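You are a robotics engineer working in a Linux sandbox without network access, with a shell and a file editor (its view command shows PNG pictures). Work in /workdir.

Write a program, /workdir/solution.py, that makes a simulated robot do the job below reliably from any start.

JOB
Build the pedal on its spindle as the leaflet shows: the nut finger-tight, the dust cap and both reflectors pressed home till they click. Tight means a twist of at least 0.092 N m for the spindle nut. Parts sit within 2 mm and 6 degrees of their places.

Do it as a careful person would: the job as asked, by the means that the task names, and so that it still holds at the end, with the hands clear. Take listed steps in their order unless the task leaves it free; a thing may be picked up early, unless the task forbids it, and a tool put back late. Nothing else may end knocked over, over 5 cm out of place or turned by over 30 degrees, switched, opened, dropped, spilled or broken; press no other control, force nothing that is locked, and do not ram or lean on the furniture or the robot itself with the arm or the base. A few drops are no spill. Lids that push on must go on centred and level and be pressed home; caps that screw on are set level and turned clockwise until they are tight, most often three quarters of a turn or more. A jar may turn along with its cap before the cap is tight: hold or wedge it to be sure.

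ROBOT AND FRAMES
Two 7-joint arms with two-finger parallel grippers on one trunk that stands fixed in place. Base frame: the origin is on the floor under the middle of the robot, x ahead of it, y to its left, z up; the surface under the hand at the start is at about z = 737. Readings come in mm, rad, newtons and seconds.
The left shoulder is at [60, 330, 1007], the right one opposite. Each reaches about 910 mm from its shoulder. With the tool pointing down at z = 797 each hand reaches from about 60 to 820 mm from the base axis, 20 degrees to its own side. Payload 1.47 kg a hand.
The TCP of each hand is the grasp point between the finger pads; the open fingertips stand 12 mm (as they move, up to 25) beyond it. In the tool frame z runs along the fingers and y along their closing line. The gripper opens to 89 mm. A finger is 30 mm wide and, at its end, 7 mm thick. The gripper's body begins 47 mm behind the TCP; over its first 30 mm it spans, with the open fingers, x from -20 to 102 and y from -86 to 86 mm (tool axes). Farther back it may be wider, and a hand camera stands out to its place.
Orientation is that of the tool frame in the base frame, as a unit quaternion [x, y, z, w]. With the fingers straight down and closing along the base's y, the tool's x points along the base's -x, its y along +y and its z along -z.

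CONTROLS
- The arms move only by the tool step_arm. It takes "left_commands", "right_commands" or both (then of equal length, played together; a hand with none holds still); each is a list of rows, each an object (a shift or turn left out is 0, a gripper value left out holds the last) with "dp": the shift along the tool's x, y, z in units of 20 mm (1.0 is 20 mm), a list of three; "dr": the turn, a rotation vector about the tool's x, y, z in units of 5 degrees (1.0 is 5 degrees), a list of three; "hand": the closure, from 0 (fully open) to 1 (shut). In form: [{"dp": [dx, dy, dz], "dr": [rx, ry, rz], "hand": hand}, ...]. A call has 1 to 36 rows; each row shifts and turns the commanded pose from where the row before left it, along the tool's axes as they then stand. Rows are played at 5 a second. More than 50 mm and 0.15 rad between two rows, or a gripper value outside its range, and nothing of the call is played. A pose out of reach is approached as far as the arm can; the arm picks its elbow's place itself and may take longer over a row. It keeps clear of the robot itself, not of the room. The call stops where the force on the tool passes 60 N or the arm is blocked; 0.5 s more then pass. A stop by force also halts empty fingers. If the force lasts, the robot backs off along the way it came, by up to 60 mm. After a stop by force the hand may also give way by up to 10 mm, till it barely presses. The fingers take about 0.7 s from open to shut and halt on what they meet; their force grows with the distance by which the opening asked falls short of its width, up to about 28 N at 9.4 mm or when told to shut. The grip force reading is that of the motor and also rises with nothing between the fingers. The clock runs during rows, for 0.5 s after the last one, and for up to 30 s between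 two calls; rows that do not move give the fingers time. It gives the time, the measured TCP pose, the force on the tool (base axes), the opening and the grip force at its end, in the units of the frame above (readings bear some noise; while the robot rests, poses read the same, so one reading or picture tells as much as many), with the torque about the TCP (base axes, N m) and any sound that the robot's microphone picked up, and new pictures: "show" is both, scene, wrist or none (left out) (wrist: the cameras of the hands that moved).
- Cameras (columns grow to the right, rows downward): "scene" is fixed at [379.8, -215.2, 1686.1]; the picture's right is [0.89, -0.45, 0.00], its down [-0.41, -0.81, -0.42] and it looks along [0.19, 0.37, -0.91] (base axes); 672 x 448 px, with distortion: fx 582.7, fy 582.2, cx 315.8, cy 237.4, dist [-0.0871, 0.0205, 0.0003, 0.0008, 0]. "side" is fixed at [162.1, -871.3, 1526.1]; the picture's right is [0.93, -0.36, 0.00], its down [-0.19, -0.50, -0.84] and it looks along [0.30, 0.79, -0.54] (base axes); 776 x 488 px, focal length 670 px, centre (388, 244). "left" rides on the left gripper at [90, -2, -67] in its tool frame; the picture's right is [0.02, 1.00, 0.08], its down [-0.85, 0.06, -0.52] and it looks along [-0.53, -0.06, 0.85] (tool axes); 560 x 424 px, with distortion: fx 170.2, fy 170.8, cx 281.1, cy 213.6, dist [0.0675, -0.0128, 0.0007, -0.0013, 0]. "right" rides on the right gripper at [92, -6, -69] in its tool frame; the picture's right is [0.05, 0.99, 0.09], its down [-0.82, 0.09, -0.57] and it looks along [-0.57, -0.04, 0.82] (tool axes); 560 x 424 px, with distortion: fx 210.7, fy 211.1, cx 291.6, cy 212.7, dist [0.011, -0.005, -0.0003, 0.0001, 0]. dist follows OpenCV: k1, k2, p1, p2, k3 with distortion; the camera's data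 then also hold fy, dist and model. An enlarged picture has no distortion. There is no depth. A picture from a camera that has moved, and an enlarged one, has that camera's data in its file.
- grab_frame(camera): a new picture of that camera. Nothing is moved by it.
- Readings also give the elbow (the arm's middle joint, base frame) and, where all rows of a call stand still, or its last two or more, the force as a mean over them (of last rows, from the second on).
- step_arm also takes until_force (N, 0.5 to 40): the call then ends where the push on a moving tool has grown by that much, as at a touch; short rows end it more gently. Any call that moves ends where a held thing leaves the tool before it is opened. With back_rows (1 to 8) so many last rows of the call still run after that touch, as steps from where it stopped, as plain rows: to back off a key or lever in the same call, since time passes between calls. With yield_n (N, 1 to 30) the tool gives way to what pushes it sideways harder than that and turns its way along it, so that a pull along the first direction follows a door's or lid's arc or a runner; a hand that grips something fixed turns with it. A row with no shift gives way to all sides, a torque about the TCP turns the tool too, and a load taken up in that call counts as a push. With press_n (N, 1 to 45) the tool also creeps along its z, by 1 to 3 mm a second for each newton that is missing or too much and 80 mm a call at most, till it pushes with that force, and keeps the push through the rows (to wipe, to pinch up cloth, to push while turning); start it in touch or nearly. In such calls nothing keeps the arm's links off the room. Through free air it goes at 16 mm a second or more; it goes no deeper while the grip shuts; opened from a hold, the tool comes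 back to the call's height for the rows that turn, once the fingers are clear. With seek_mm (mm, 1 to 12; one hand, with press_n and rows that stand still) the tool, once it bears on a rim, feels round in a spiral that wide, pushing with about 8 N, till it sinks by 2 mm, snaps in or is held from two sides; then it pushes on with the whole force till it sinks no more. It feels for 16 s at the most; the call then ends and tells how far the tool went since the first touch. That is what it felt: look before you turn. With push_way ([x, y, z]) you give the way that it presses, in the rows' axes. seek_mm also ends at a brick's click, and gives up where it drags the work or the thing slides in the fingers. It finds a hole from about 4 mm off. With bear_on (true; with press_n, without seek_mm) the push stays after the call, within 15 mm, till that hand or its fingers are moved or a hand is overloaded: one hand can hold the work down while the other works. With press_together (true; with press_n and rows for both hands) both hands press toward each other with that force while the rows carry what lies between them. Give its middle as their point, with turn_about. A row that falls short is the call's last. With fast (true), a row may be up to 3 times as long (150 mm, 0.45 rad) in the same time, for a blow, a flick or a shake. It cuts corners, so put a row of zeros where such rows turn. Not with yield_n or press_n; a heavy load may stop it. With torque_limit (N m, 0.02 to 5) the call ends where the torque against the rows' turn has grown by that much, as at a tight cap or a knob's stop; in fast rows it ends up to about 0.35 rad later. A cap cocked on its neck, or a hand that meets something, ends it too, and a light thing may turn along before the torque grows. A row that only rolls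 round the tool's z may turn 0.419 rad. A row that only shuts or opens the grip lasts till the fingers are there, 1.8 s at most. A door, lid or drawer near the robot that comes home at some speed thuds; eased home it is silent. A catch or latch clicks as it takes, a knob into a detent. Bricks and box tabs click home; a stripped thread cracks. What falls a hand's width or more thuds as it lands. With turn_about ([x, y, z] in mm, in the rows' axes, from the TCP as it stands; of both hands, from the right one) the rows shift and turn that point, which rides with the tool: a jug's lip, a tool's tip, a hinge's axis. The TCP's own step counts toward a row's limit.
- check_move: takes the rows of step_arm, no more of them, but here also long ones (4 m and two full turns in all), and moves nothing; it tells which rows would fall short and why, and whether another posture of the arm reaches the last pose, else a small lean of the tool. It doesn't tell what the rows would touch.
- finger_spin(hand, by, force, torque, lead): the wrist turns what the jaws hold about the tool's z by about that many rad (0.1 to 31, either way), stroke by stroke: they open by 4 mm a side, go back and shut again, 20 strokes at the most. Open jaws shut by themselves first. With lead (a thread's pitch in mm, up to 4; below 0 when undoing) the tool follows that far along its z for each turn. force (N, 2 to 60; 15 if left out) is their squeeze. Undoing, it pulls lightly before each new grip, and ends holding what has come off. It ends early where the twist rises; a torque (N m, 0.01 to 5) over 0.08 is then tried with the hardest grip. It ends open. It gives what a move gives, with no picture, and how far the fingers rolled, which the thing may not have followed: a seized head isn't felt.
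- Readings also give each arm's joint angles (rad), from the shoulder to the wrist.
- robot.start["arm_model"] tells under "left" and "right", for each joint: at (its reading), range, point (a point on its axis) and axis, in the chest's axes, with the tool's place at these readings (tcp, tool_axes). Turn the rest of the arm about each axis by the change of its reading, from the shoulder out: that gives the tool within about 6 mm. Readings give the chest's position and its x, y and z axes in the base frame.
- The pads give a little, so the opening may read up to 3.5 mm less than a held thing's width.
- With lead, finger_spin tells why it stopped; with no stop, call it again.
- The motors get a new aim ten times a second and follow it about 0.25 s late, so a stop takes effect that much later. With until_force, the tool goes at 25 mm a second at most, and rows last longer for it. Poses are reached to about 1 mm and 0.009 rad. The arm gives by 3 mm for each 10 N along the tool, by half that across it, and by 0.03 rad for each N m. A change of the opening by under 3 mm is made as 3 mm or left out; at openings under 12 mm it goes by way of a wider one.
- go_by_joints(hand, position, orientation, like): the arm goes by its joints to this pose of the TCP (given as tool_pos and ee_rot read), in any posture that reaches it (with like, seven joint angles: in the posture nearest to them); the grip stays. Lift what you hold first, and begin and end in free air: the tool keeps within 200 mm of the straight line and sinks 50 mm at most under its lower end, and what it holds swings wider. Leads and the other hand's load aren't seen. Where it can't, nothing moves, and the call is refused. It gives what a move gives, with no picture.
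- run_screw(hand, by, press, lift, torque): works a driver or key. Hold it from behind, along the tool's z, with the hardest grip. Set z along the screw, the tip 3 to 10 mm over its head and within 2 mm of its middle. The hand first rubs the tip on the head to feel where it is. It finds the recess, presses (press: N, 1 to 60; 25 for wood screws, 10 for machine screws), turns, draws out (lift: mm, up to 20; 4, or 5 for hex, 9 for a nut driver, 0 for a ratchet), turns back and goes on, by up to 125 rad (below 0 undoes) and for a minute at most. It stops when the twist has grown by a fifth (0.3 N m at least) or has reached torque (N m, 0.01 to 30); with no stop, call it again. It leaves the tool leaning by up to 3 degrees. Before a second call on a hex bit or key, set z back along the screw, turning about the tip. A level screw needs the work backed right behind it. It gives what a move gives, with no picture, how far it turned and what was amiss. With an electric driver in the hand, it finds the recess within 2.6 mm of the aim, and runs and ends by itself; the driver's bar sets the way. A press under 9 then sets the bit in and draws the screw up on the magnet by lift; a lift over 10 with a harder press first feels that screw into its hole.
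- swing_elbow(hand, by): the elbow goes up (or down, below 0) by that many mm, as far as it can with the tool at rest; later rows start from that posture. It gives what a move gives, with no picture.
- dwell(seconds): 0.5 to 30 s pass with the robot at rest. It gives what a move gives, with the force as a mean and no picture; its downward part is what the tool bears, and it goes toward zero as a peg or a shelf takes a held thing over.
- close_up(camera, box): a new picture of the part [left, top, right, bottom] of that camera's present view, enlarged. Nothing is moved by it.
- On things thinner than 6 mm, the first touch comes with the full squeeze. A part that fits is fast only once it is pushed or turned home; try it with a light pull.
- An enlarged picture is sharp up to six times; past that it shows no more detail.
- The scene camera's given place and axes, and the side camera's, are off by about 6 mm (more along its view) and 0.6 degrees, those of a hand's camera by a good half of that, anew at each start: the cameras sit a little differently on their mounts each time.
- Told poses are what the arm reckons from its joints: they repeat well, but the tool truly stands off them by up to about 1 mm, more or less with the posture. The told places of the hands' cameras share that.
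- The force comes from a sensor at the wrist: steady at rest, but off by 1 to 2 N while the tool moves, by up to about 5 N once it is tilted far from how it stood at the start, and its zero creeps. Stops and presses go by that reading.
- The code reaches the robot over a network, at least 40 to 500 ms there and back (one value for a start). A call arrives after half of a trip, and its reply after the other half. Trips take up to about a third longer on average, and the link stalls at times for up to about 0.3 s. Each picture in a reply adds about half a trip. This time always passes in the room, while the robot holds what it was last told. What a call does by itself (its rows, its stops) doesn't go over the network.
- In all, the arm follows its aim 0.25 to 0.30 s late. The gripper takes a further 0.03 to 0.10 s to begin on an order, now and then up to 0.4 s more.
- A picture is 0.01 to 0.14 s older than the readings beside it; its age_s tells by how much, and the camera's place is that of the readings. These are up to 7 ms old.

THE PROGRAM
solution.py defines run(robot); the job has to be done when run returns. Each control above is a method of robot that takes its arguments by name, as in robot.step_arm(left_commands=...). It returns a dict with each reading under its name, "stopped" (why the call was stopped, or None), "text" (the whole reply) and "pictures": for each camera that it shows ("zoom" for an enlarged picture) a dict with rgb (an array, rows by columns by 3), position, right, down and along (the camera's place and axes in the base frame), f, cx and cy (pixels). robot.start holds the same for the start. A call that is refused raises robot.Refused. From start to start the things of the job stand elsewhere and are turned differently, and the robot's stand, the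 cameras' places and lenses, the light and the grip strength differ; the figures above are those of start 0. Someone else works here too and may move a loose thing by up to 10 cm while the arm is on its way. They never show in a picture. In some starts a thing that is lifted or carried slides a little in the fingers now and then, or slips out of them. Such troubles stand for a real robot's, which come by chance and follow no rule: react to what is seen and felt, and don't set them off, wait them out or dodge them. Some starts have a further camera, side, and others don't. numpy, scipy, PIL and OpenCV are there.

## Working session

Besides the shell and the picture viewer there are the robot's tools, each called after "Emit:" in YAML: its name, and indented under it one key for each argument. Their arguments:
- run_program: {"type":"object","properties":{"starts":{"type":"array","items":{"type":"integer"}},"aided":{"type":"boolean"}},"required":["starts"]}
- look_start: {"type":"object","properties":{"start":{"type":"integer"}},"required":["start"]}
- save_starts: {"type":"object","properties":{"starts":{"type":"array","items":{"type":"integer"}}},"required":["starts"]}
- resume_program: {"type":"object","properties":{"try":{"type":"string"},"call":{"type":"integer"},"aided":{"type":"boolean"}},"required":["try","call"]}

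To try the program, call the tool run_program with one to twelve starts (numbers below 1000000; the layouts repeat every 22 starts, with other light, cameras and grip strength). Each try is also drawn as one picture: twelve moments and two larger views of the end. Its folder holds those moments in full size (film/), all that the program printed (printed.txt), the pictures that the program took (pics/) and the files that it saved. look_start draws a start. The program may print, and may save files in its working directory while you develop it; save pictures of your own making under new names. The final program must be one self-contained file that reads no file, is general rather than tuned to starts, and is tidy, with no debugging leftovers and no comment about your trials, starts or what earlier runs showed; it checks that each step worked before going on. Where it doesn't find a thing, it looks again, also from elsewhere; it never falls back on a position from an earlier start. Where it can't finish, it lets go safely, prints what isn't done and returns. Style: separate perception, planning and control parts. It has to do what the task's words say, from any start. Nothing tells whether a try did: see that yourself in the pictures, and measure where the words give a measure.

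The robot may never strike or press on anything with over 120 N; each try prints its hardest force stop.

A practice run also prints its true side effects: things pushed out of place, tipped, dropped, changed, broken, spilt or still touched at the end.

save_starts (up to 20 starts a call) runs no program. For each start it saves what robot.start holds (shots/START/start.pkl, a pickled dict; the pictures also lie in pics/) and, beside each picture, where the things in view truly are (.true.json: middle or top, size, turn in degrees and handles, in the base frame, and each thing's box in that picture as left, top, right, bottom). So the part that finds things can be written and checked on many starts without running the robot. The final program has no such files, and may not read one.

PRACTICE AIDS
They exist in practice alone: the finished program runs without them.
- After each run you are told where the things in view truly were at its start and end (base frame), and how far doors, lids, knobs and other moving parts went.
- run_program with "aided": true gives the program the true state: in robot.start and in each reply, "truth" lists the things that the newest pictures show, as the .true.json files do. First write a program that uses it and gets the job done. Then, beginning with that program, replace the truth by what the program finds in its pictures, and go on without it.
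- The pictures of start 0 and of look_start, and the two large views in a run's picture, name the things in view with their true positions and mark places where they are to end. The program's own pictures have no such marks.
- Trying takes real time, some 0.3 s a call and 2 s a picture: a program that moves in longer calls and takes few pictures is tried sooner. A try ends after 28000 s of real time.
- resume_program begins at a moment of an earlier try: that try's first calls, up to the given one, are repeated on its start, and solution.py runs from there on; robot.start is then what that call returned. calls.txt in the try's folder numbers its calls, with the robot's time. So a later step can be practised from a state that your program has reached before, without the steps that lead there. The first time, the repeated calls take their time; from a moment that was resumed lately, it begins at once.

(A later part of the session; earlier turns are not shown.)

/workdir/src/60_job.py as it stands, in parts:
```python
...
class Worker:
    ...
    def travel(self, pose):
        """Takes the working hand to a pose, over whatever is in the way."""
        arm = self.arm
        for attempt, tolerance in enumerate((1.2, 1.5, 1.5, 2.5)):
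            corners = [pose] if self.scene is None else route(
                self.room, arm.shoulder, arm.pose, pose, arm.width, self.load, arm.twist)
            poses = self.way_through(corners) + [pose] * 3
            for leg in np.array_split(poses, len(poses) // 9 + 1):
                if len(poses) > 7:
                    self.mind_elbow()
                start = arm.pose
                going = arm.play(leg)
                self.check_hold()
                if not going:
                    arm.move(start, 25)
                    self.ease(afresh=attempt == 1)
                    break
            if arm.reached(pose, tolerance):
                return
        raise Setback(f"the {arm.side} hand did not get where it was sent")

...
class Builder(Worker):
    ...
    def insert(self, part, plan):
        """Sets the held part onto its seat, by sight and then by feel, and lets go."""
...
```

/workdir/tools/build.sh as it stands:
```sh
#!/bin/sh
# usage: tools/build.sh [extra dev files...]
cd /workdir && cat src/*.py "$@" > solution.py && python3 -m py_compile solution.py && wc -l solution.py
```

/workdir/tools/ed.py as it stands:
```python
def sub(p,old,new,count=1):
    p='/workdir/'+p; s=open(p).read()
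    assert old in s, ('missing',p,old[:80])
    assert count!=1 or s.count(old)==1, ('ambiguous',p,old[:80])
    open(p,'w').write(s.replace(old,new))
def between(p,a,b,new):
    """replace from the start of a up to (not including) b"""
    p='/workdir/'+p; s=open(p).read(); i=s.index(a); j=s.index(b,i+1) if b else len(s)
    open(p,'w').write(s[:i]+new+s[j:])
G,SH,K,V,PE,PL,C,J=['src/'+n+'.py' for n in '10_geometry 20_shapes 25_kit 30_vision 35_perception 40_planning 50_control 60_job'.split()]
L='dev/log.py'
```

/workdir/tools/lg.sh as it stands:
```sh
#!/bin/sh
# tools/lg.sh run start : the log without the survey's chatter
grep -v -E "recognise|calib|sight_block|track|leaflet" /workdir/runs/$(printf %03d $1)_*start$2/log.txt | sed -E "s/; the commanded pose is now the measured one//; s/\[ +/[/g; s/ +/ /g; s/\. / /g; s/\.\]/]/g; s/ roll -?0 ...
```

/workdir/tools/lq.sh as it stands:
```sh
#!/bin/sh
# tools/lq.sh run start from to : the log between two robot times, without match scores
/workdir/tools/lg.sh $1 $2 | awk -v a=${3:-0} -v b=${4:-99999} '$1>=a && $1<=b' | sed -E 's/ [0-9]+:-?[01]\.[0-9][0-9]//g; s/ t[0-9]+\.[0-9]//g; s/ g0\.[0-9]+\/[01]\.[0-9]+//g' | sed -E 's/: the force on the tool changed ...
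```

Emit:
resume_program:
  try: "060_start215"
  call: 1171
  aided: true

```text
start 215: the program ran to its end; ended at 1906 s after 148 calls; force stops 0; side effects: none; picture: runs/062_start215/film.png
truly, at the start (base frame, mm): pedal seal middle [646.0, 109.0, 755.0], turned 99.0 degrees; red sealed bearing middle [711.0, 98.0, 756.0], turned -109.0 degrees; pedal body middle [548.0, 107.0, 774.0], turned 100.0 degrees; green sealed bearing middle [585.0, -164.0, 757.0], turned -107.0 degrees; spindle nut middle [778.0, 97.0, 750.0], turned -72.0 degrees; dust cap middle [711.0, -278.0, 744.0], turned 80.0 degrees; pedal reflector middle [731.0, -145.0, 771.0], turned 92.0 degrees; pedal reflector middle [742.0, -222.0, 771.0], turned 92.0 degrees; spindle block middle [667.0, -38.0, 810.0], turned -102.0 degrees; rusty bearing middle [710.0, -875.0, 758.0], turned 86.0 degrees; pedal board middle [696.0, -45.0, 747.0], turned -102.0 degrees
truly, at the end (base frame, mm): pedal seal middle [671.0, -36.0, 786.0], turned 88.0 degrees; red sealed bearing middle [670.0, -36.0, 791.0], turned -88.0 degrees; pedal body middle [671.0, -36.0, 825.0], turned -104.0 degrees; green sealed bearing middle [670.0, -36.0, 861.0], turned -143.0 degrees; spindle nut middle [670.0, -36.0, 869.0], turned 102.0 degrees; dust cap middle [671.0, -36.0, 870.0], turned 145.0 degrees; pedal reflector middle [733.0, -143.0, 771.0], turned 92.0 degrees; pedal reflector middle [680.0, 3.0, 828.0], turned 78.0 degrees
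first reflector: it did not stay on
first reflector fitted
```

```bash
cd /workdir && W=200 tools/lq.sh 62 215 | grep -v "not reached" | head -50
```

```text
1694 touch first reflector right cost 0.9 w 0 end [687 6 882] face -144 lean 10 foot [-21.94 0 77.9 ]
1703 fixture True [670.63 -36.49 746.47] yaw -12.7 body [-0 0 0] yaw 88.9
1703 mounted first reflector False [0.85 0.68 2.03] yaw 0.2 tilt 1.9 high 112
1703 touch first reflector right cost 1.3 w 0 end [682 9 884] face -104 lean 15 foot [-26.83 0 76.84]
1715 fixture True [670.94 -36.59 746.84] yaw -12.7 body [0 -0 0] yaw 88.9
1715 mounted first reflector False [2.23 -0.08 1.96] yaw 0.2 tilt 2.9 high 75
1715 touch first reflector right cost 2.9 w 0 end [678 1 885] face -144 lean 37 foot [-47.01 0 67.13]
1729 fixture True [670.69 -36.3 746.77] yaw -12.7 body [-0 0 0] yaw 88.9
1729 mounted first reflector False [0.56 0.41 0.31] yaw 0.7 tilt 2.0 high 114
1729 SETBACK it did not stay on
1739 transfer first reflector left cost 19.8 w 12 pick [681 127 776] face -125 lean -37 roll 2 end [685 29 865] face 76 lean 52 h 13.6 foot [-22.27 0 50.74]
1761 loose first reflector True [668.16 106.8 746.67] [653.8 86 746.67] yaw 145.4 tilt 90.0 table 732.8
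1761 transfer first reflector left cost 20.7 w 12 pick [679 123 774] face -125 lean -30 end [621 259 778] face 135 lean 60 foot [-25.5 0 45.9]
1770 clasp 12.5 12.5 G 28.2
1770 lowG 28.2 12.5
1772 work_free True -4.3:-3 -7.9:-3 -11.3:-3 w 12.5
1772 transfer first reflector left cost 11.3 w 12 end [621 259 778] face 135 lean 60 foot [-25.5 0 45.9]
1781 reply left ['the left forearm leant on something, up to 54 N', 'stopped in row 8 (left hand): the arm was blocked (forearm on something outside)'] [626 243 896] face 139 lean 53 roll 10 w 12.5 F 
1781 ELBOW [180.0, 505.9, 1215.0] [-69 43 78 131 43 3 -88] [646 201 895] face 172 lean 17 roll 34 left_commands
1783 reply left ['the left forearm leant on something, up to 45 N'] [646 202 894] face 172 lean 17 roll 33 w 12.5 F [-0.7 -0.8 1.3]
1785 reply left ['the left forearm leant on something, up to 31 N', 'stopped in row 6 (left hand): the arm was blocked (forearm on something outside)'] [630 235 840] face 142 lean 48 roll 16 w 12.5 F 
1786 reply left ['the left forearm leant on something, up to 31 N'] [646 203 894] face 172 lean 17 roll 34 w 12.5 F [-0.4 -1 1 ]
1790 UNWIND left [-1 -7 25 108 -1 70 25]
1796 held d(tool) [0.45 0.24 0.45] rot [-0.24 -0.3 -0.25]
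1808 press [30 2 1.8] 19.1 17.9:0 19.0:1 19.1:6 19.0:1 w 12.5
1811 transfer first reflector left cost 3.9 w 4 pick [643 242 800] face -135 lean 10 end [683 2 881] face 166 lean 10 h 13.6 foot [-14.89 0 64.7 ]
1822 loose first reflector True [639.18 240.16 758.2 ] [639.18 240.16 732.93] yaw 135.0 table 732.9
1822 transfer first reflector left cost 3.9 w 4 pick [633 234 798] face -135 lean 5 end [669 6 879] face 166 lean 5 h 13.6 foot [3.04 -0 65.22]
1830 clasp 4.4 4.7 G 26.6
1832 work_free True -8.0:0 w 4.7
1832 lowG 25.9 4.7
1832 transfer first reflector left cost 1.9 w 4 end [669 6 879] face 166 lean 5 h 13.6 foot [3.04 -0 65.22]
1839 fixture True [670.57 -36.03 744.69] yaw -12.7 body [-0 0 0] yaw 88.8
1839 held d(tool) [-0.77 -0 0.26] rot [-0.08 -1.37 0.17]
1845 held d(tool) [0.26 0.26 -0.08] rot [-0.57 0.43 0.08]
1851 press [9 5 1.8] 8.6 8.5:0 w 4.7
1858 press [31.7 8 4 ] 31.7 31.7:0 w 4.7
1861 touch first reflector left cost 2.3 w 0 end [685 7 882] face -144 lean 15 foot [-26.83 0 76.84]
1869 fixture True [670.14 -35.86 744.08] yaw -12.7 body [-0 0 0] yaw 88.9
1869 mounted first reflector True [0.41 -0.07 1.95] yaw -0.7 tilt 0.5 high 102
1869 touch first reflector left cost 2.2 w 0 end [685 7 882] face -144 lean 15 foot [-26.83 0 76.84]
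1886 press [12 40 3.5] 4.0 2.3:1 2.6:5 2.7:9 2.8:12 3.0:15 4.0:19['heard: snap'] 3.6:1 w 0.0
1894 fixture True [670.26 -36.01 743.93] yaw -12.6 body [0 -0 0] yaw 88.3
1894 mounted first reflector True [0.21 0.7 0.97] yaw 0.9 tilt 0.9 high 160
```

```bash
cd /workdir && grep -c "leant on" runs/0[456]*/log.txt | grep -v ":0"; echo; grep -h "leant on" runs/0[456]*/log.txt | grep -o "the [a-z]* [a-z ]* leant on[^']*" | sed -E 's/[0-9]+ N/N/' | sort | uniq -c; for f in runs/0[456]*/printed.txt; do echo "$(grep -o 'elbow [0-9.]*' $f | cut -d' ' -f2) $f"; done | sort -rn | head -24
```

```text
runs/062_start215/log.txt:4

      4 the left forearm leant on something, up to N
549.9 runs/040_start128/printed.txt
529.9 runs/047_start188/printed.txt
522.0 runs/044_start150/printed.txt
509.9 runs/060_start204/printed.txt
507.9 runs/054_start211/printed.txt
502.9 runs/053_start193/printed.txt
502.9 runs/047_start193/printed.txt
501.0 runs/041_start164/printed.txt
491.2 runs/044_start159/printed.txt
480.1 runs/054_start222/printed.txt
472.0 runs/040_start138/printed.txt
468.9 runs/053_start204/printed.txt
468.0 runs/054_start216/printed.txt
461.0 runs/044_start160/printed.txt
460.1 runs/040_start134/printed.txt
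452.8 runs/053_start186/printed.txt
452.2 runs/041_start163/printed.txt
449.9 runs/047_start199/printed.txt
448.1 runs/041_start149/printed.txt
445.9 runs/047_start194/printed.txt
445.8 runs/041_start167/printed.txt
443.0 runs/040_start145/printed.txt
441.0 runs/053_start203/printed.txt
440.9 runs/047_start189/printed.txt
```

```bash
cd /workdir && grep "ELBOW" runs/0[456]*/log.txt | awk -F'[][,]' '$5>450' | sed -E 's/runs\/0//; s/\/log.txt//; s/ +/ /g; s/\. / /g' | cut -c1-190 | head -50
```

```text
40_start128:[3/1/4] ELBOW [80.0, 549.9, 1207.1] [ 84 -53 -54 121 -41 96 -140.] [ 459 -60 1007.] face -0 lean -0 roll 0 right_commands
40_start128:[138/19/137] ELBOW [240.9, 456.0, 1207.3] [-47 43 62 140 7 -26 -52.] [611 145 900.] face 145 lean 41 roll 2 left_commands
40_start128:[434/30/404] ELBOW [236.1, 519.0, 1154.9] [-58 57 77 121 -62 18 -6.] [606 161 854.] face 142 lean 52 roll -0 left_commands
40_start134:[3/1/3] ELBOW [31.9, 460.1, 1273.1] [ 67 -35 -27 122 -15 91 -136.] [ 368 -134 1097.] face 0 lean -0 roll -0 right_commands
40_start138:[352/28/317] ELBOW [161.2, 472.0, 1247.9] [108 -33 -97 134 -17 12 -31.] [564 178 930.] face 164 lean 32 roll 1 left_commands
41_start163:[3/1/3] ELBOW [53.0, 452.2, 1278.0] [ 70 -31 -41 124 -20 82 -143.] [ 434 -160 1003.] face -0 lean -0 roll 0 right_commands
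41_start164:[156/27/127] ELBOW [224.1, 501.0, 1187.0] [-59 50 81 143 34 -10 -95.] [558 93 870.] face 128 lean 33 roll 6 left_commands
44_start150:[4/1/3] ELBOW [78.8, 522.0, 1234.0] [ 85 -47 -44 118 -31 98 -133.] [ 453 -94 1016.] face 0 lean -0 roll -0 right_commands
44_start150:[147/22/112] ELBOW [247.0, 478.8, 1183.8] [-50 50 72 138 26 -29 -73.] [611 146 901.] face 145 lean 41 roll 2 left_commands
44_start159:[2/1/3] ELBOW [115.1, 491.2, 1251.0] [ 93 -38 -65 119 -34 81 -140.] [ 439 -149 1035.] face 0 lean -0 roll -0 right_commands
44_start160:[3/1/3] ELBOW [29.1, 461.0, 1272.2] [ 64 -35 -34 117 -19 93 -146.] [ 384 -76 1113.] face -0 lean -0 roll 0 right_commands
47_start188:[3/1/2] ELBOW [90.9, 529.9, 1225.1] [ 86 -48 -57 120 -38 90 -140.] [ 432 -166 1029.] face -0 lean 0 roll 0 by
47_start193:[4/1/3] ELBOW [112.1, 502.9, 1244.0] [ 92 -41 -63 120 -36 83 -140.] [ 451 -666 1066.] face -0 lean -0 roll 0 right_commands
53_start186:[644/173/483] ELBOW [203.8, 452.8, 1237.1] [-56 35 72 131 -52 5 5.] [565 135 859.] face 150 lean 45 roll -0 left_commands
53_start193:[3/1/3] ELBOW [112.1, 502.9, 1244.0] [ 92 -41 -63 120 -36 83 -140.] [ 451 -666 1066.] face -0 lean -0 roll 0 right_commands
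53_start204:[4/1/3] ELBOW [31.9, 468.9, 1269.1] [ 66 -36 -37 124 -21 86 -144.] [ 458 -63 1029.] face -0 lean -0 roll 0 right_commands
54_start211:[566/75/530] ELBOW [207.1, 455.1, 1233.0] [ -56 38 81 125 59 8 -109.] [609 136 945.] face 125 lean 45 roll 11 left_commands
54_start211:[569/75/533] ELBOW [211.0, 483.1, 1213.0] [ -59 47 96 136 64 -10 -114.] [609 97 952.] face 120 lean 60 roll 0 left_commands
54_start211:[574/76/537] ELBOW [248.0, 460.1, 1197.9] [ -48 48 84 126 60 -7 -113.] [540 60 952.] face 120 lean 60 roll -0 left_commands
54_start211:[584/77/550] ELBOW [268.9, 472.9, 1164.0] [ -46 56 83 125 61 -11 -120.] [591 48 902.] face 120 lean 60 roll 0 left_commands
54_start211:[590/77/558] ELBOW [288.9, 485.9, 1115.0] [ -45 67 81 125 54 -17 -122.] [591 48 862.] face 120 lean 60 roll 0 left_commands
54_start211:[598/77/568] ELBOW [273.1, 507.9, 1115.9] [ -51 67 82 130 52 -16 -122.] [591 49 842.] face 120 lean 60 roll 0 left_commands
54_start216:[126/18/103] ELBOW [235.0, 468.0, 1205.1] [-50 43 62 129 -3 0 -55.] [563 116 851.] face 128 lean 45 roll -0 left_commands
54_start222:[2/1/2] ELBOW [34.8, 480.1, 1263.1] [ 69 -38 -37 120 -22 92 -143.] [ 433 -164 1028.] face 0 lean 0 roll -0 by
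60_start204:[3/1/3] ELBOW [31.9, 468.9, 1269.1] [ 66 -36 -37 124 -21 86 -144.] [ 458 -63 1029.] face -0 lean -0 roll 0 right_commands
60_start204:[1560/183/1458] ELBOW [260.9, 509.9, 1134.0] [ -53 62 75 108 50 -26 -104.] [649 238 992.] face 167 lean 39 roll 4 left_commands
62_start215:[1798/22/1781] ELBOW [180.0, 505.9, 1215.0] [-69 43 78 131 43 3 -88.] [646 201 895.] face 172 lean 17 roll 34 left_commands
```

```bash
cd /workdir && python3 - <<'E'
import sys; sys.path.insert(0,'/workdir/tools')
from ed import *
sub(J,'''            for leg in np.array_split(poses, len(poses) // 9 + 1):
''','''            restless = arm.side == "left" and min(map(tilt, poses)) < 150  # its elbow may then make for the wall
            for leg in np.array_split(poses, len(poses) // (3 if restless else 9) + 1):
''')
E
tools/build.sh dev/log.py dev/_state.py
```

```text
2470 solution.py
```

Emit:
resume_program:
  try: "060_start215"
  call: 1171
  aided: true

```text
start 215: the program ran to its end; ended at 1915 s after 156 calls; force stops 0; side effects: none; picture: runs/063_start215/film.png
truly, at the start (base frame, mm): pedal seal middle [646.0, 109.0, 755.0], turned 99.0 degrees; red sealed bearing middle [711.0, 98.0, 756.0], turned -109.0 degrees; pedal body middle [548.0, 107.0, 774.0], turned 100.0 degrees; green sealed bearing middle [585.0, -164.0, 757.0], turned -107.0 degrees; spindle nut middle [778.0, 97.0, 750.0], turned -72.0 degrees; dust cap middle [711.0, -278.0, 744.0], turned 80.0 degrees; pedal reflector middle [731.0, -145.0, 771.0], turned 92.0 degrees; pedal reflector middle [742.0, -222.0, 771.0], turned 92.0 degrees; spindle block middle [667.0, -38.0, 810.0], turned -102.0 degrees; rusty bearing middle [710.0, -875.0, 758.0], turned 86.0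 degrees; pedal board middle [696.0, -45.0, 747.0], turned -102.0 degrees
truly, at the end (base frame, mm): pedal body middle [671.0, -36.0, 825.0], turned -102.0 degrees; dust cap middle [671.0, -36.0, 870.0], turned 147.0 degrees; pedal reflector middle [733.0, -143.0, 771.0], turned 92.0 degrees; pedal reflector middle [679.0, 4.0, 828.0], turned 79.0 degrees
first reflector: it did not stay on
first reflector fitted
```

```bash
cd /workdir; W=200 tools/lq.sh 63 215 | grep -v "not reached" | sed -n 10,36p
```

```text
1726 SETBACK it did not stay on
1736 transfer first reflector left cost 19.9 w 12 pick [681 128 775] face -125 lean -37 roll 1 end [685 30 865] face 76 lean 52 h 13.6 foot [17.83 -0 19.97]
1763 loose first reflector True [668.03 106.77 746.75] [682.38 127.57 746.75] yaw 145.4 tilt 90.0 table 732.8
1763 transfer first reflector left cost 20.1 w 12 pick [681 126 773] face -125 lean -37 roll 1 end [685 28 863] face 76 lean 52 h 13.6 foot [17.83 -0 19.97]
1774 clasp 12.5 12.7 G 27.0
1774 lowG 27.0 12.7
1776 work_free True -4.3:-3 -7.8:-3 -11.3:-3 w 12.7
1776 transfer first reflector left cost 8.1 w 12 end [685 28 863] face 76 lean 52 h 13.6 foot [17.83 -0 19.97]
1795 fixture True [670.75 -37.42 746.53] yaw -12.6 body [0 0 0] yaw 88.9
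1795 held d(tool) [0.63 -0.05 0.6 ] rot [-0.15 -0.13 -0.49]
1804 held d(tool) [0.15 -0.04 0.18] rot [0.09 -0.13 -0.21]
1810 press [9 5 1.8] 8.8 9.2:0 w 12.7
1817 press [31.5 8 4 ] 31.1 31.1:2 31.2:1 w 12.7
1820 touch first reflector left cost 2.3 w 0 end [685 6 884] face -144 lean 15 foot [-26.83 0 76.84]
1838 fixture True [670.07 -35.75 744.17] yaw -12.7 body [-0 -0 0] yaw 88.9
1838 mounted first reflector True [0.36 0.56 2.35] yaw -1.1 tilt 0.8 high 142
1838 touch first reflector left cost 2.2 w 0 end [685 7 882] face -144 lean 15 foot [-26.83 0 76.84]
1854 press [12.4 40 3.5] 4.5 3.1:5 3.3:8 3.4:11>1.7 3.6:15>1.7 4.5:17>1.8['heard: snap'] 4.2:2>2.6 w 0.0
1863 fixture True [670.47 -35.45 744.83] yaw -12.6 body [0 0 0] yaw 86.4
1863 mounted first reflector True [0.17 0.11 0.8 ] yaw 0.5 tilt 0.2 high 126
1863 touch body left cost 4.2 w 31 end [670 -32 867] face 95 lean 15 foot [-18.4 -0 81.22]
1881 fixture True [671.07 -36.76 744.05] yaw -12.6 body [-0 -0 0] yaw 86.4
1902 fixture True [671.06 -36.65 744.97] yaw -12.7 body [0 0 0] yaw 90.3
```

```bash
cd /workdir && tools/build.sh dev/log.py && rm -rf src_064.bak && cp -r src src_064.bak; grep -c DROPS solution.py
```

```text
2455 solution.py
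0
```

Emit:
run_program:
  starts: [128,164,211,216,150,224,225,226,227,228,229,230]

```text
start 128: the program ran to its end; ended at 1884 s after 1060 calls; force stops 0; side effects: none; picture: runs/064_start128/film.png
truly, at the start (base frame, mm): pedal seal middle [602.0, 231.0, 756.0], turned -93.0 degrees; red sealed bearing middle [564.0, -43.0, 757.0], turned 113.0 degrees; pedal body middle [791.0, 227.0, 785.0], turned -101.0 degrees; green sealed bearing middle [667.0, 222.0, 757.0], turned 83.0 degrees; spindle nut middle [639.0, 184.0, 751.0], turned -137.0 degrees; dust cap middle [576.0, -147.0, 745.0], turned 58.0 degrees; pedal reflector middle [707.0, -45.0, 771.0], turned -107.0 degrees; pedal reflector middle [713.0, -87.0, 771.0], turned 93.0 degrees; spindle block middle [635.0, 87.0, 810.0], turned -98.0 degrees; pedal board middle [663.0, 83.0, 747.0], turned -98.0 degrees
truly, at the end (base frame, mm): pedal seal middle [637.0, 86.0, 786.0], turned -103.0 degrees; red sealed bearing middle [637.0, 86.0, 791.0], turned 130.0 degrees; pedal body middle [637.0, 86.0, 825.0], turned -99.0 degrees; green sealed bearing middle [637.0, 85.0, 861.0], turned 73.0 degrees; spindle nut middle [637.0, 86.0, 869.0], turned 89.0 degrees; dust cap middle [637.0, 86.0, 869.0], turned 81.0 degrees; pedal reflector middle [631.0, 46.0, 828.0], turned -99.0 degrees; pedal reflector middle [643.0, 125.0, 828.0], turned 82.0 degrees
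seal: fitted
red bearing: fitted
body: fitted
green bearing: fitted
nut: fitted
dust cap: it could not be taken from where it was last seen
dust cap: fitted
first reflector: fitted
second reflector: the second reflector is not in the fingers
second reflector: it could not be taken from where it was last seen
second reflector: the second reflector is not in the fingers
second reflector: fitted
real 2250 cpu 180 views 151 elbow 549.9

start 164: the program ran to its end; ended at 1422 s after 950 calls; force stops 0; side effects: none; picture: runs/064_start164/film.png
truly, at the start (base frame, mm): pedal seal middle [549.0, 208.0, 759.0], turned 81.0 degrees; red sealed bearing middle [546.0, -75.0, 760.0], turned 89.0 degrees; pedal body middle [456.0, 24.0, 755.0], turned -34.0 degrees; green sealed bearing middle [618.0, 209.0, 761.0], turned -95.0 degrees; spindle nut middle [537.0, -184.0, 742.0], turned 121.0 degrees; dust cap middle [640.0, 176.0, 760.0], turned -145.0 degrees; pedal reflector middle [715.0, -12.0, 775.0], turned 98.0 degrees; pedal reflector middle [711.0, -64.0, 775.0], turned 113.0 degrees; spindle block middle [602.0, 66.0, 815.0], turned -91.0 degrees; pedal board middle [631.0, 66.0, 750.0], turned -91.0 degrees
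truly, at the end (base frame, mm): pedal seal middle [598.0, 67.0, 791.0], turned 68.0 degrees; red sealed bearing middle [598.0, 67.0, 795.0], turned 159.0 degrees; pedal body middle [598.0, 67.0, 830.0], turned -93.0 degrees; green sealed bearing middle [598.0, 67.0, 867.0], turned -105.0 degrees; spindle nut middle [598.0, 68.0, 875.0], turned -16.0 degrees; dust cap middle [598.0, 67.0, 876.0], turned -107.0 degrees; pedal reflector middle [596.0, 26.0, 833.0], turned 86.0 degrees; pedal reflector middle [601.0, 108.0, 833.0], turned 87.0 degrees
seal: fitted
red bearing: fitted
body: fitted
green bearing: fitted
nut: fitted
dust cap: fitted
first reflector: fitted
second reflector: fitted
real 1770 cpu 141 views 107 elbow 441.0

start 211: the program ran to its end; ended at 1337 s after 929 calls; force stops 0; side effects: none; picture: runs/064_start211/film.png
truly, at the start (base frame, mm): pedal seal middle [561.0, 173.0, 756.0], turned -75.0 degrees; red sealed bearing middle [527.0, -110.0, 757.0], turned -80.0 degrees; pedal body middle [758.0, 235.0, 752.0], turned 128.0 degrees; green sealed bearing middle [630.0, 166.0, 757.0], turned -74.0 degrees; spindle nut middle [782.0, 21.0, 739.0], turned -115.0 degrees; dust cap middle [547.0, 119.0, 756.0], turned 20.0 degrees; pedal reflector middle [692.0, -76.0, 772.0], turned 76.0 degrees; pedal reflector middle [677.0, -108.0, 772.0], turned 65.0 degrees; spindle block middle [598.0, 26.0, 812.0], turned -97.0 degrees; pedal board middle [627.0, 22.0, 747.0], turned -97.0 degrees
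truly, at the end (base frame, mm): pedal seal middle [599.0, 27.0, 788.0], turned -70.0 degrees; red sealed bearing middle [599.0, 27.0, 793.0], turned -61.0 degrees; pedal body middle [599.0, 27.0, 827.0], turned 85.0 degrees; green sealed bearing middle [599.0, 27.0, 864.0], turned -70.0 degrees; spindle nut middle [599.0, 27.0, 873.0], turned -8.0 degrees; dust cap middle [599.0, 26.0, 873.0], turned -37.0 degrees; pedal reflector middle [596.0, -14.0, 830.0], turned 85.0 degrees; pedal reflector middle [602.0, 68.0, 831.0], turned 86.0 degrees
seal: fitted
red bearing: fitted
body: fitted
green bearing: fitted
nut: fitted
dust cap: fitted
first reflector: fitted
second reflector: fitted
real 1739 cpu 170 views 106 elbow 402.9

start 216: the program ran to its end; ended at 1212 s after 832 calls; force stops 0; side effects: none; picture: runs/064_start216/film.png
truly, at the start (base frame, mm): pedal seal middle [602.0, 231.0, 756.0], turned -93.0 degrees; red sealed bearing middle [564.0, -43.0, 757.0], turned 113.0 degrees; pedal body middle [791.0, 227.0, 785.0], turned -101.0 degrees; green sealed bearing middle [667.0, 222.0, 757.0], turned 83.0 degrees; spindle nut middle [639.0, 184.0, 751.0], turned -137.0 degrees; dust cap middle [576.0, -147.0, 745.0], turned 58.0 degrees; pedal reflector middle [707.0, -46.0, 771.0], turned -107.0 degrees; pedal reflector middle [713.0, -87.0, 771.0], turned 93.0 degrees; spindle block middle [635.0, 87.0, 810.0], turned -98.0 degrees
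truly, at the end (base frame, mm): pedal seal middle [636.0, 86.0, 786.0], turned -108.0 degrees; red sealed bearing middle [636.0, 86.0, 791.0], turned 86.0 degrees; pedal body middle [636.0, 86.0, 825.0], turned -98.0 degrees; green sealed bearing middle [636.0, 86.0, 861.0], turned 108.0 degrees; spindle nut middle [636.0, 86.0, 869.0], turned 75.0 degrees; dust cap middle [636.0, 86.0, 869.0], turned 68.0 degrees; pedal reflector middle [630.0, 47.0, 828.0], turned -99.0 degrees; pedal reflector middle [641.0, 126.0, 828.0], turned 83.0 degrees
seal: fitted
red bearing: fitted
body: fitted
green bearing: fitted
nut: fitted
dust cap: fitted
first reflector: fitted
second reflector: fitted
real 1702 cpu 140 views 111 elbow 427.0

start 150: the program ran to its end; ended at 1332 s after 904 calls; force stops 0; side effects: none; picture: runs/064_start150/film.png
truly, at the start (base frame, mm): pedal seal middle [602.0, 231.0, 756.0], turned -94.0 degrees; red sealed bearing middle [564.0, -44.0, 757.0], turned 113.0 degrees; pedal body middle [791.0, 227.0, 785.0], turned -101.0 degrees; green sealed bearing middle [667.0, 222.0, 757.0], turned 83.0 degrees; spindle nut middle [639.0, 184.0, 751.0], turned -137.0 degrees; dust cap middle [576.0, -147.0, 745.0], turned 58.0 degrees; pedal reflector middle [707.0, -46.0, 771.0], turned -107.0 degrees; pedal reflector middle [713.0, -87.0, 771.0], turned 93.0 degrees; spindle block middle [635.0, 87.0, 810.0], turned -98.0 degrees; pedal board middle [663.0, 83.0, 747.0], turned -98.0 degrees
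truly, at the end (base frame, mm): pedal seal middle [638.0, 85.0, 786.0], turned -106.0 degrees; red sealed bearing middle [638.0, 85.0, 791.0], turned 128.0 degrees; pedal body middle [638.0, 85.0, 825.0], turned -98.0 degrees; green sealed bearing middle [638.0, 85.0, 860.0], turned 80.0 degrees; spindle nut middle [637.0, 85.0, 869.0], turned 148.0 degrees; dust cap middle [637.0, 85.0, 869.0], turned 59.0 degrees; pedal reflector middle [632.0, 46.0, 828.0], turned -98.0 degrees; pedal reflector middle [643.0, 125.0, 828.0], turned 81.0 degrees
seal: fitted
red bearing: the hand met something on its way in
red bearing: fitted
body: the spindle did not show where it was
body: fitted
green bearing: fitted
nut: it could not be taken from where it was last seen
nut: fitted
dust cap: fitted
first reflector: fitted
second reflector: fitted
real 1787 cpu 158 views 135 elbow 522.0

start 224: the program ran to its end; ended at 1349 s after 949 calls; force stops 0; side effects: none; picture: runs/064_start224/film.png
truly, at the start (base frame, mm): pedal seal middle [573.0, 102.0, 755.0], turned 98.0 degrees; red sealed bearing middle [642.0, 99.0, 756.0], turned 65.0 degrees; pedal body middle [786.0, 149.0, 774.0], turned -96.0 degrees; green sealed bearing middle [559.0, -178.0, 757.0], turned 89.0 degrees; spindle nut middle [648.0, -135.0, 750.0], turned -100.0 degrees; dust cap middle [644.0, 140.0, 756.0], turned 137.0 degrees; pedal reflector middle [730.0, -159.0, 771.0], turned 82.0 degrees; pedal reflector middle [716.0, -207.0, 771.0], turned 113.0 degrees; spindle block middle [619.0, -41.0, 810.0], turned -93.0 degrees; pedal board middle [647.0, -42.0, 747.0], turned -93.0 degrees
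truly, at the end (base frame, mm): pedal seal middle [622.0, -40.0, 786.0], turned 83.0 degrees; red sealed bearing middle [622.0, -40.0, 791.0], turned 60.0 degrees; pedal body middle [622.0, -40.0, 825.0], turned -91.0 degrees; green sealed bearing middle [622.0, -40.0, 861.0], turned 162.0 degrees; spindle nut middle [622.0, -40.0, 869.0], turned 143.0 degrees; dust cap middle [622.0, -40.0, 869.0], turned 120.0 degrees; pedal reflector middle [621.0, -80.0, 827.0], turned -92.0 degrees; pedal reflector middle [623.0, 0.0, 828.0], turned 90.0 degrees
seal: fitted
red bearing: fitted
body: fitted
green bearing: the green bearing is not in the fingers
green bearing: fitted
nut: fitted
dust cap: fitted
first reflector: fitted
second reflector: the second reflector is not in the fingers
second reflector: fitted
real 1839 cpu 144 views 123 elbow 427.1

start 225: the program ran to its end; ended at 1807 s after 1221 calls; force stops 0; side effects: none; picture: runs/064_start225/film.png
truly, at the start (base frame, mm): pedal seal middle [571.0, -69.0, 769.0], turned 76.0 degrees; red sealed bearing middle [566.0, 199.0, 770.0], turned 70.0 degrees; pedal body middle [738.0, -156.0, 787.0], turned -108.0 degrees; green sealed bearing middle [630.0, 201.0, 770.0], turned 90.0 degrees; spindle nut middle [614.0, 226.0, 764.0], turned -61.0 degrees; dust cap middle [632.0, -152.0, 758.0], turned 67.0 degrees; pedal reflector middle [718.0, -38.0, 784.0], turned 97.0 degrees; pedal reflector middle [724.0, -70.0, 784.0], turned 91.0 degrees; spindle block middle [619.0, 66.0, 821.0], turned -89.0 degrees; pedal board middle [647.0, 67.0, 761.0], turned -89.0 degrees
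truly, at the end (base frame, mm): pedal seal middle [630.0, 62.0, 799.0], turned 93.0 degrees; red sealed bearing middle [630.0, 62.0, 803.0], turned 91.0 degrees; pedal body middle [630.0, 62.0, 836.0], turned -90.0 degrees; green sealed bearing middle [630.0, 62.0, 871.0], turned 97.0 degrees; spindle nut middle [629.0, 62.0, 878.0], turned -140.0 degrees; dust cap middle [630.0, 63.0, 879.0], turned 29.0 degrees; pedal reflector middle [630.0, 101.0, 838.0], turned 90.0 degrees; pedal reflector middle [629.0, 24.0, 839.0], turned 90.0 degrees
seal: the spindle did not show where it was
seal: fitted
red bearing: fitted
body: fitted
green bearing: fitted
nut: fitted
dust cap: fitted
first reflector: fitted
second reflector: fitted
real 2261 cpu 140 views 116 elbow 455.0

start 226: the program ran to its end; ended at 1190 s after 748 calls; force stops 0; side effects: none; picture: runs/064_start226/film.png
truly, at the start (base frame, mm): pedal seal middle [556.0, 37.0, 770.0], turned -82.0 degrees; red sealed bearing middle [540.0, 311.0, 771.0], turned -85.0 degrees; pedal body middle [602.0, 356.0, 799.0], turned 7.0 degrees; green sealed bearing middle [605.0, 315.0, 772.0], turned 107.0 degrees; spindle nut middle [668.0, 47.0, 765.0], turned -36.0 degrees; dust cap middle [743.0, 286.0, 771.0], turned 77.0 degrees; pedal reflector middle [693.0, 83.0, 785.0], turned 94.0 degrees; pedal reflector middle [693.0, 33.0, 785.0], turned 107.0 degrees; spindle block middle [600.0, 177.0, 824.0], turned -87.0 degrees; pedal board middle [628.0, 179.0, 762.0], turned -87.0 degrees
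truly, at the end (base frame, mm): pedal seal middle [600.0, 175.0, 800.0], turned -69.0 degrees; red sealed bearing middle [600.0, 175.0, 805.0], turned 36.0 degrees; pedal body middle [600.0, 175.0, 838.0], turned -89.0 degrees; green sealed bearing middle [600.0, 175.0, 874.0], turned 84.0 degrees; spindle nut middle [600.0, 175.0, 882.0], turned 86.0 degrees; dust cap middle [600.0, 175.0, 882.0], turned 69.0 degrees; pedal reflector middle [599.0, 215.0, 841.0], turned 93.0 degrees; pedal reflector middle [601.0, 136.0, 841.0], turned 91.0 degrees; spindle block middle [600.0, 175.0, 824.0], turned -86.0 degrees; pedal board middle [629.0, 178.0, 762.0], turned -87.0 degrees
seal: fitted
red bearing: fitted
body: fitted
green bearing: fitted
nut: fitted
dust cap: fitted
first reflector: fitted
second reflector: fitted
real 1566 cpu 136 views 104 elbow 477.2

start 227: the program ran to its end; ended at 1122 s after 792 calls; force stops 0; side effects: none; picture: runs/064_start227/film.png
truly, at the start (base frame, mm): pedal seal middle [587.0, 75.0, 770.0], turned 107.0 degrees; red sealed bearing middle [590.0, -205.0, 771.0], turned -80.0 degrees; pedal body middle [559.0, 157.0, 788.0], turned 24.0 degrees; green sealed bearing middle [654.0, 76.0, 771.0], turned -71.0 degrees; spindle nut middle [634.0, -289.0, 753.0], turned -50.0 degrees; dust cap middle [514.0, -107.0, 759.0], turned 66.0 degrees; pedal reflector middle [727.0, -168.0, 785.0], turned 93.0 degrees; pedal reflector middle [745.0, -223.0, 785.0], turned -78.0 degrees; spindle block middle [641.0, -64.0, 824.0], turned -89.0 degrees
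truly, at the end (base frame, mm): pedal seal middle [644.0, -63.0, 801.0], turned 129.0 degrees; red sealed bearing middle [644.0, -63.0, 805.0], turned -62.0 degrees; pedal body middle [644.0, -63.0, 839.0], turned 90.0 degrees; green sealed bearing middle [644.0, -63.0, 875.0], turned -42.0 degrees; spindle nut middle [644.0, -63.0, 884.0], turned -18.0 degrees; dust cap middle [644.0, -63.0, 884.0], turned 117.0 degrees; pedal reflector middle [644.0, -103.0, 842.0], turned 89.0 degrees; pedal reflector middle [644.0, -22.0, 842.0], turned -88.0 degrees
seal: fitted
red bearing: fitted
body: fitted
green bearing: fitted
nut: fitted
dust cap: fitted
first reflector: fitted
second reflector: fitted
real 1521 cpu 139 views 109 elbow 367.1

start 228: the program ran to its end; ended at 1456 s after 995 calls; force stops 0; side effects: none; picture: runs/064_start228/film.png
truly, at the start (base frame, mm): pedal seal middle [576.0, -236.0, 756.0], turned -101.0 degrees; red sealed bearing middle [555.0, 50.0, 757.0], turned -77.0 degrees; pedal body middle [746.0, -18.0, 787.0], turned 32.0 degrees; green sealed bearing middle [624.0, 55.0, 758.0], turned -79.0 degrees; spindle nut middle [487.0, -139.0, 739.0], turned 74.0 degrees; dust cap middle [524.0, -29.0, 757.0], turned -19.0 degrees; pedal reflector middle [751.0, -160.0, 772.0], turned 110.0 degrees; pedal reflector middle [722.0, -211.0, 772.0], turned 110.0 degrees; spindle block middle [620.0, -90.0, 812.0], turned -86.0 degrees; pedal board middle [649.0, -87.0, 747.0], turned -86.0 degrees
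truly, at the end (base frame, mm): pedal seal middle [623.0, -88.0, 788.0], turned -97.0 degrees; red sealed bearing middle [623.0, -88.0, 793.0], turned -97.0 degrees; pedal body middle [623.0, -88.0, 827.0], turned 95.0 degrees; green sealed bearing middle [623.0, -88.0, 865.0], turned -111.0 degrees; spindle nut middle [623.0, -88.0, 873.0], turned -96.0 degrees; dust cap middle [623.0, -88.0, 874.0], turned -12.0 degrees; pedal reflector middle [619.0, -47.0, 831.0], turned 96.0 degrees; pedal reflector middle [626.0, -129.0, 830.0], turned 93.0 degrees
seal: fitted
red bearing: fitted
body: fitted
green bearing: fitted
nut: fitted
dust cap: fitted
first reflector: fitted
second reflector: fitted
real 2268 cpu 134 views 101 elbow 331.1

start 229: the simulator could not run this start; take another

start 230: the program ran to its end; ended at 1192 s after 802 calls; force stops 0; side effects: none; picture: runs/064_start230/film.png
truly, at the start (base frame, mm): pedal seal middle [548.0, 208.0, 760.0], turned 82.0 degrees; red sealed bearing middle [546.0, -75.0, 760.0], turned 89.0 degrees; pedal body middle [480.0, 79.0, 783.0], turned -19.0 degrees; green sealed bearing middle [618.0, 209.0, 761.0], turned -95.0 degrees; spindle nut middle [537.0, -184.0, 742.0], turned 121.0 degrees; dust cap middle [640.0, 176.0, 760.0], turned -145.0 degrees; pedal reflector middle [715.0, -12.0, 775.0], turned 98.0 degrees; pedal reflector middle [711.0, -64.0, 775.0], turned 113.0 degrees; spindle block middle [602.0, 66.0, 815.0], turned -91.0 degrees; pedal board middle [631.0, 66.0, 750.0], turned -91.0 degrees
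truly, at the end (base frame, mm): pedal seal middle [602.0, 66.0, 790.0], turned 66.0 degrees; red sealed bearing middle [603.0, 66.0, 795.0], turned 106.0 degrees; pedal body middle [602.0, 66.0, 830.0], turned -91.0 degrees; green sealed bearing middle [603.0, 66.0, 867.0], turned -107.0 degrees; spindle nut middle [602.0, 66.0, 875.0], turned -16.0 degrees; dust cap middle [602.0, 66.0, 876.0], turned -112.0 degrees; pedal reflector middle [603.0, 107.0, 833.0], turned 92.0 degrees; pedal reflector middle [602.0, 25.0, 833.0], turned 87.0 degrees
seal: fitted
red bearing: fitted
body: fitted
green bearing: fitted
nut: fitted
dust cap: fitted
first reflector: fitted
second reflector: the second reflector is not in the fingers
second reflector: fitted
real 1647 cpu 152 views 121 elbow 410.0
```

```bash
cd /workdir; grep -c "leant on" runs/064*/log.txt | grep -v ":0"; W=250 tools/lq.sh 64 225 | grep -v "not reached" | awk '/transfer red/{exit} /transfer seal/{f=1} f' | head -70
```

```text
47 transfer seal left cost 7.3 w 22 pick [573 -69 786] face 145 lean -0 end [621 66 871] face 151 lean -0 h 56.0 foot [0 -0 19.3]
77 loose seal True [571.75 -69.05 768.42] [571.75 -69.05 766.52] yaw -14.6 table 748.0 
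77 transfer seal left cost 7.3 w 22 pick [577 -74 786] face 135 lean -0 end [626 63 871] face 151 lean -0 h 56.0 foot [-7 -0 19.3]
88 clasp 22.3 22.0 G 27.8
88 lowG 27.8 22.0
90 work_free True -8.8:0 w 22.0
90 transfer seal left cost 6.7 w 22 end [626 63 871] face 151 lean -0 h 56.0 foot [-7 -0 19.3]
96 fixture True [619.83 66.27 758.85] yaw 1.4
96 held d(tool) [-0.14 -0.04 0.36] rot [0.01 -0.78 0.04]
100 held d(tool) [-0.75 0.02 0.48] rot [0.16 0.61 -0.01]
108 press [9 5 1.8] 9.4 9.2:0 w 22.0
115 press [24.7 8 4 ] 24.5 24.5:0 w 22.0
118 touch seal left cost 7.2 w 0 end [614 63 830] face -149 lean 45 foot [-19.69 0 29.88]
136 fixture True [619.32 66.95 759.4 ] yaw 1.3
136 mounted seal True [0.38 -0.88 31.71] yaw -0.0 tilt 1.9 high 80 
136 touch seal left cost 6.5 w 0 end [613 70 831] face 151 lean 45 foot [-19.69 0 29.88]
162 press [42.1 14 3.5] 5.1 4.5:6 4.9:9 5.0:14(-4,2) 5.1:15 4.8:3 w 13.2
173 press [41 22 3.5] 4.6 3.1:2 3.4:8 3.5:12 3.5:14 3.7:20(-5,2) 4.3:21 4.6:23 4.0:3 w 13.2
186 press [40.4 30 3.5] 4.2 3.0:3 3.3:8 3.4:11 3.5:16 3.8:20(-5,2) 3.9:24 4.0:28(-5,2) 4.0:29 4.2:31(-4,2) 3.5:3 w 13.2
202 press [40.2 38 3.5] 9.5 3.2:2 3.5:8 3.7:12 3.7:16 3.8:20(-5,2) 4.0:23 5.8:26(-4,2) 6.1:30(-5,2) 8.4:31>-1.8 9.2:34(-5,2)>-2.5 9.5:39(-5,2)>-2.5 9.0:1>-3.0['stopped in row 4 (left hand): the held thing left the tool'] w 12.4
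220 press [34.7 38 3.5] 7.7 0.3:3 0.6:7 0.7:11 0.7:16(-4,2) 0.8:18 0.9:24(-5,2) 1.0:27 2.4:28 6.0:28>2.5 7.1:31>2.3 7.3:37(-4,2)>2.2 7.5:37>2.2 7.7:39>2.1 6.8:-1(5,-1)>3.8 w 12.4
236 press [31 38 3.5] 10.6 -0.1:5 0.3:8 0.5:14(-5,2) 0.7:16(-4,2) 5.2:15 6.9:18(-4,1) 7.2:21(-4,2) 8.8:23(-4,1) 10.1:26(-4,2) 10.3:31(-6,2) 10.5:35(-4,1)>-1.7 10.6:39(-6,2)>-1.8 9.9:3 w 13.2
251 press [24.4 38 3.5] 3.0 1.2:4 1.0:8 1.2:12 1.7:15 2.2:18(-4,2) 2.4:23(-4,2) 2.6:27(-5,2) 2.7:30(-4,2) 2.9:36(-5,2) 2.9:38(-5,2) 3.0:38 2.1:1(4,0) w 12.8
268 press [25.4 38 3.5] 14.7 8.0:4 8.2:9(-5,2) 8.3:12 8.3:18(-5,2) 8.5:21(-6,3) 8.8:23(-4,2) 9.6:28(-5,3) 10.6:31(-5,3) 11.0:35(-6,4) 13.4:36(-6,3)>-3.3 14.7:37(-6,3)>-4.4 13.4:2>-4.3 w 13.6
269 reply left ['stopped in row 1 (left hand): the held thing left the tool'] [606 72 835] face 151 lean 45 w 12.4 F [-1.1 1 0 ]
283 press [14.7 38 3.5] 2.7 0.2:5 0.3:8(-4,2) 0.4:12 0.7:16(-4,2) 0.8:20(-4,2) 1.0:24(-5,2) 1.2:28(-5,2) 1.9:30 2.4:35(-5,2)>-1.7 2.7:38(-5,2)>-1.9 2.2:1>-1.8 w 13.2
301 press [16 38 3.5] 14.7 6.4:2 6.9:6 7.2:9 7.4:14(-4,2) 7.7:18(-5,2) 8.2:20 8.5:25(-5,2) 8.7:29(-6,3) 10.3:32(-5,3)>-1.7 10.8:35(-6,3)>-2.2 12.1:37(-6,3)>-3.3 14.7:35(-5,3)>-5.5 13.2:3>-5.3 w 13.2
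302 reply left ['stopped in row 1 (left hand): the held thing left the tool'] [605 75 826] face 151 lean 45 w 12.4 F [-0.7 1.2 -0.3]
318 fixture False [619.32 66.95 759.4 ] yaw 1.3
326 SETBACK the spindle did not show where it was
326 touch seal left cost 6.9 w 0 end [631 63 831] face 122 lean 45 foot [-19.69 0 29.88]
344 fixture True [633.87 57.85 759.69] yaw 2.2
344 mounted seal True [0.36 -0.34 17.88] yaw 2.6 tilt 11.3 high -6 
344 touch seal left cost 6.9 w 0 end [630 64 831] face 122 lean 45 foot [-19.69 0 29.88]
364 press [29.9 14 3.5] 5.6 3.9:1 4.8:6 5.2:10 5.6:14 5.2:3 w 12.8
374 press [28.3 22 3.5] 7.0 4.6:5 4.9:10 5.9:13 6.8:17 7.0:22(-4,2) 6.4:3 w 12.8
382 press [25.3 22 3.5] 2.1 1.3:4 1.7:8 1.9:14 2.0:19(-4,2) 2.1:23(-4,3) 1.5:3 w 12.4
394 press [27.2 30 3.5] 6.4 5.7:4 5.9:9 6.1:14(-4,3) 6.2:20(-4,2) 6.2:24(-5,3) 6.3:27 6.4:32(-4,2) 5.8:3 w 12.8
408 press [24.8 38 3.5] 7.2 1.5:4 1.7:10 2.0:15(-5,3) 2.1:18 2.2:26(-5,3) 2.3:29 3.0:33 6.4:32 7.1:36 7.2:39 6.4:3 w 12.4
422 press [21.6 38 3.5] 7.0 1.5:6 1.9:10 2.0:16(-5,3) 2.1:19 5.3:20(-4,2)>-1.5 5.6:25>-1.7 6.7:28>-2.0 6.8:34(-5,3)>-1.9 6.9:37>-2.1 7.0:41>-2.1 6.3:4>-1.5 w 12.4
435 press [18.6 38 3.5] 6.7 1.9:5 2.1:10(-4,2) 2.3:15(-4,1) 2.4:18 2.7:25(-5,3) 2.8:29(-5,2) 3.0:32 5.8:34 6.6:38 6.7:39 6.1:2 w 12.8
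448 press [15.9 38 3.5] 6.9 2.4:5 2.6:9 2.7:15(-4,2) 2.9:20(-4,2) 5.1:20 5.6:26(-4,3) 6.5:28>-1.6 6.8:34(-4,3)>-1.6 6.9:40>-1.8 6.2:3 w 12.8
463 press [13 38 3.5] 7.2 2.1:4 2.4:10 2.5:16(-5,3) 2.6:19 2.8:25(-5,4) 2.8:29(-5,2) 2.9:33 5.0:36 5.9:37 7.0:37 7.2:39 6.4:5 w 12.8
482 fixture True [634.99 57.09 759.62] yaw 2.2
482 mounted seal True [0.25 -0.48 0.75] yaw -0.1 tilt 3.2 high -24 
```

```bash
cd /workdir && W=230 tools/lq.sh 64 150 | grep -v "not reached" | grep -B5 -A2 "SETBACK" | head -50
```

```text
308 fixture True [636.59 89.16 746.02] yaw -7.1
308 mounted red bearing True [-0.33 0.52 10 ] yaw -1.4 tilt 8.3 high 107 
308 touch red bearing left cost 5.9 w 0 end [630 92 825] face 158 lean 45 foot [-21.06 0 31.26]
314 UNWIND left [-5 -8 28 108 -0 69 24]
326 reply left ["stopped in row 19 (left hand) touch] [629 92 845] face 158 lean 45 w 13.2 F [0 -0.1 -0.1]
328 SETBACK the hand met something on its way in
328 touch red bearing left cost 5.9 w 0 end [630 92 825] face 158 lean 45 foot [-21.06 0 31.26]
337 fixture True [636.15 87.86 746.97] yaw -7.4
--
475 fixture True [637.14 88.21 747 ] yaw -7.2 body [3.82 1.24 8.55] yaw 75.9
475 touch body left cost 0.8 w 0 end [637 88 893] face 158 lean -0 foot [0 0 107.51]
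491 press [18.6 14 3.5] 3.7 3.5:5 3.5:9 3.7:14(-5,2) 3.7:2 w 13.2
502 press [18.8 17 3.5] 12.6 3.8:5>1.5 12.4:4>1.6 12.4:7>2.2 12.5:12>2.7 12.5:16>3.2 12.6:18>2.9 12.4:2>3.1 w 13.2
516 fixture False [637.14 88.21 747 ] yaw -7.2 body [3.82 1.24 8.55] yaw 75.9
526 SETBACK the spindle did not show where it was
526 touch body left cost 0.8 w 0 end [637 88 893] face 158 lean -0 foot [0 0 107.51]
534 fixture True [637.51 87.77 747.48] yaw -7.3 body [0.57 -0.14 0.2 ] yaw 67.0
--
679 touch body left cost 1.4 w 30 end [638 88 873] face 97 lean -0 foot [0 0 87.52]
692 fixture True [638.24 87.93 746.97] yaw -7.3 body [0 0 0] yaw 80.3
710 fixture True [638.52 87.79 747.37] yaw -7.3 body [0 0 0] yaw 90.3
710 transfer nut left cost 4.3 w 12 pick [652 195 774] face -135 lean -5 end [652 82 899] face 158 lean -5 h 7.2 foot [-12.6 -0 28.19]
728 loose nut False [641.46 184.86 751.69] [641.46 184.86 747.37] yaw 44.9 table 735.9 
728 SETBACK it could not be taken from where it was last seen
751 transfer nut left cost 2.1 w 12 pick [713 186 774] face 163 lean -0 end [638 87 899] face 158 lean -0 h 7.2 foot [0 -0 26.71]
768 loose nut True [713.39 186.33 751.11] [713.39 186.33 746.79] yaw 43.2 table 735.3 
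```

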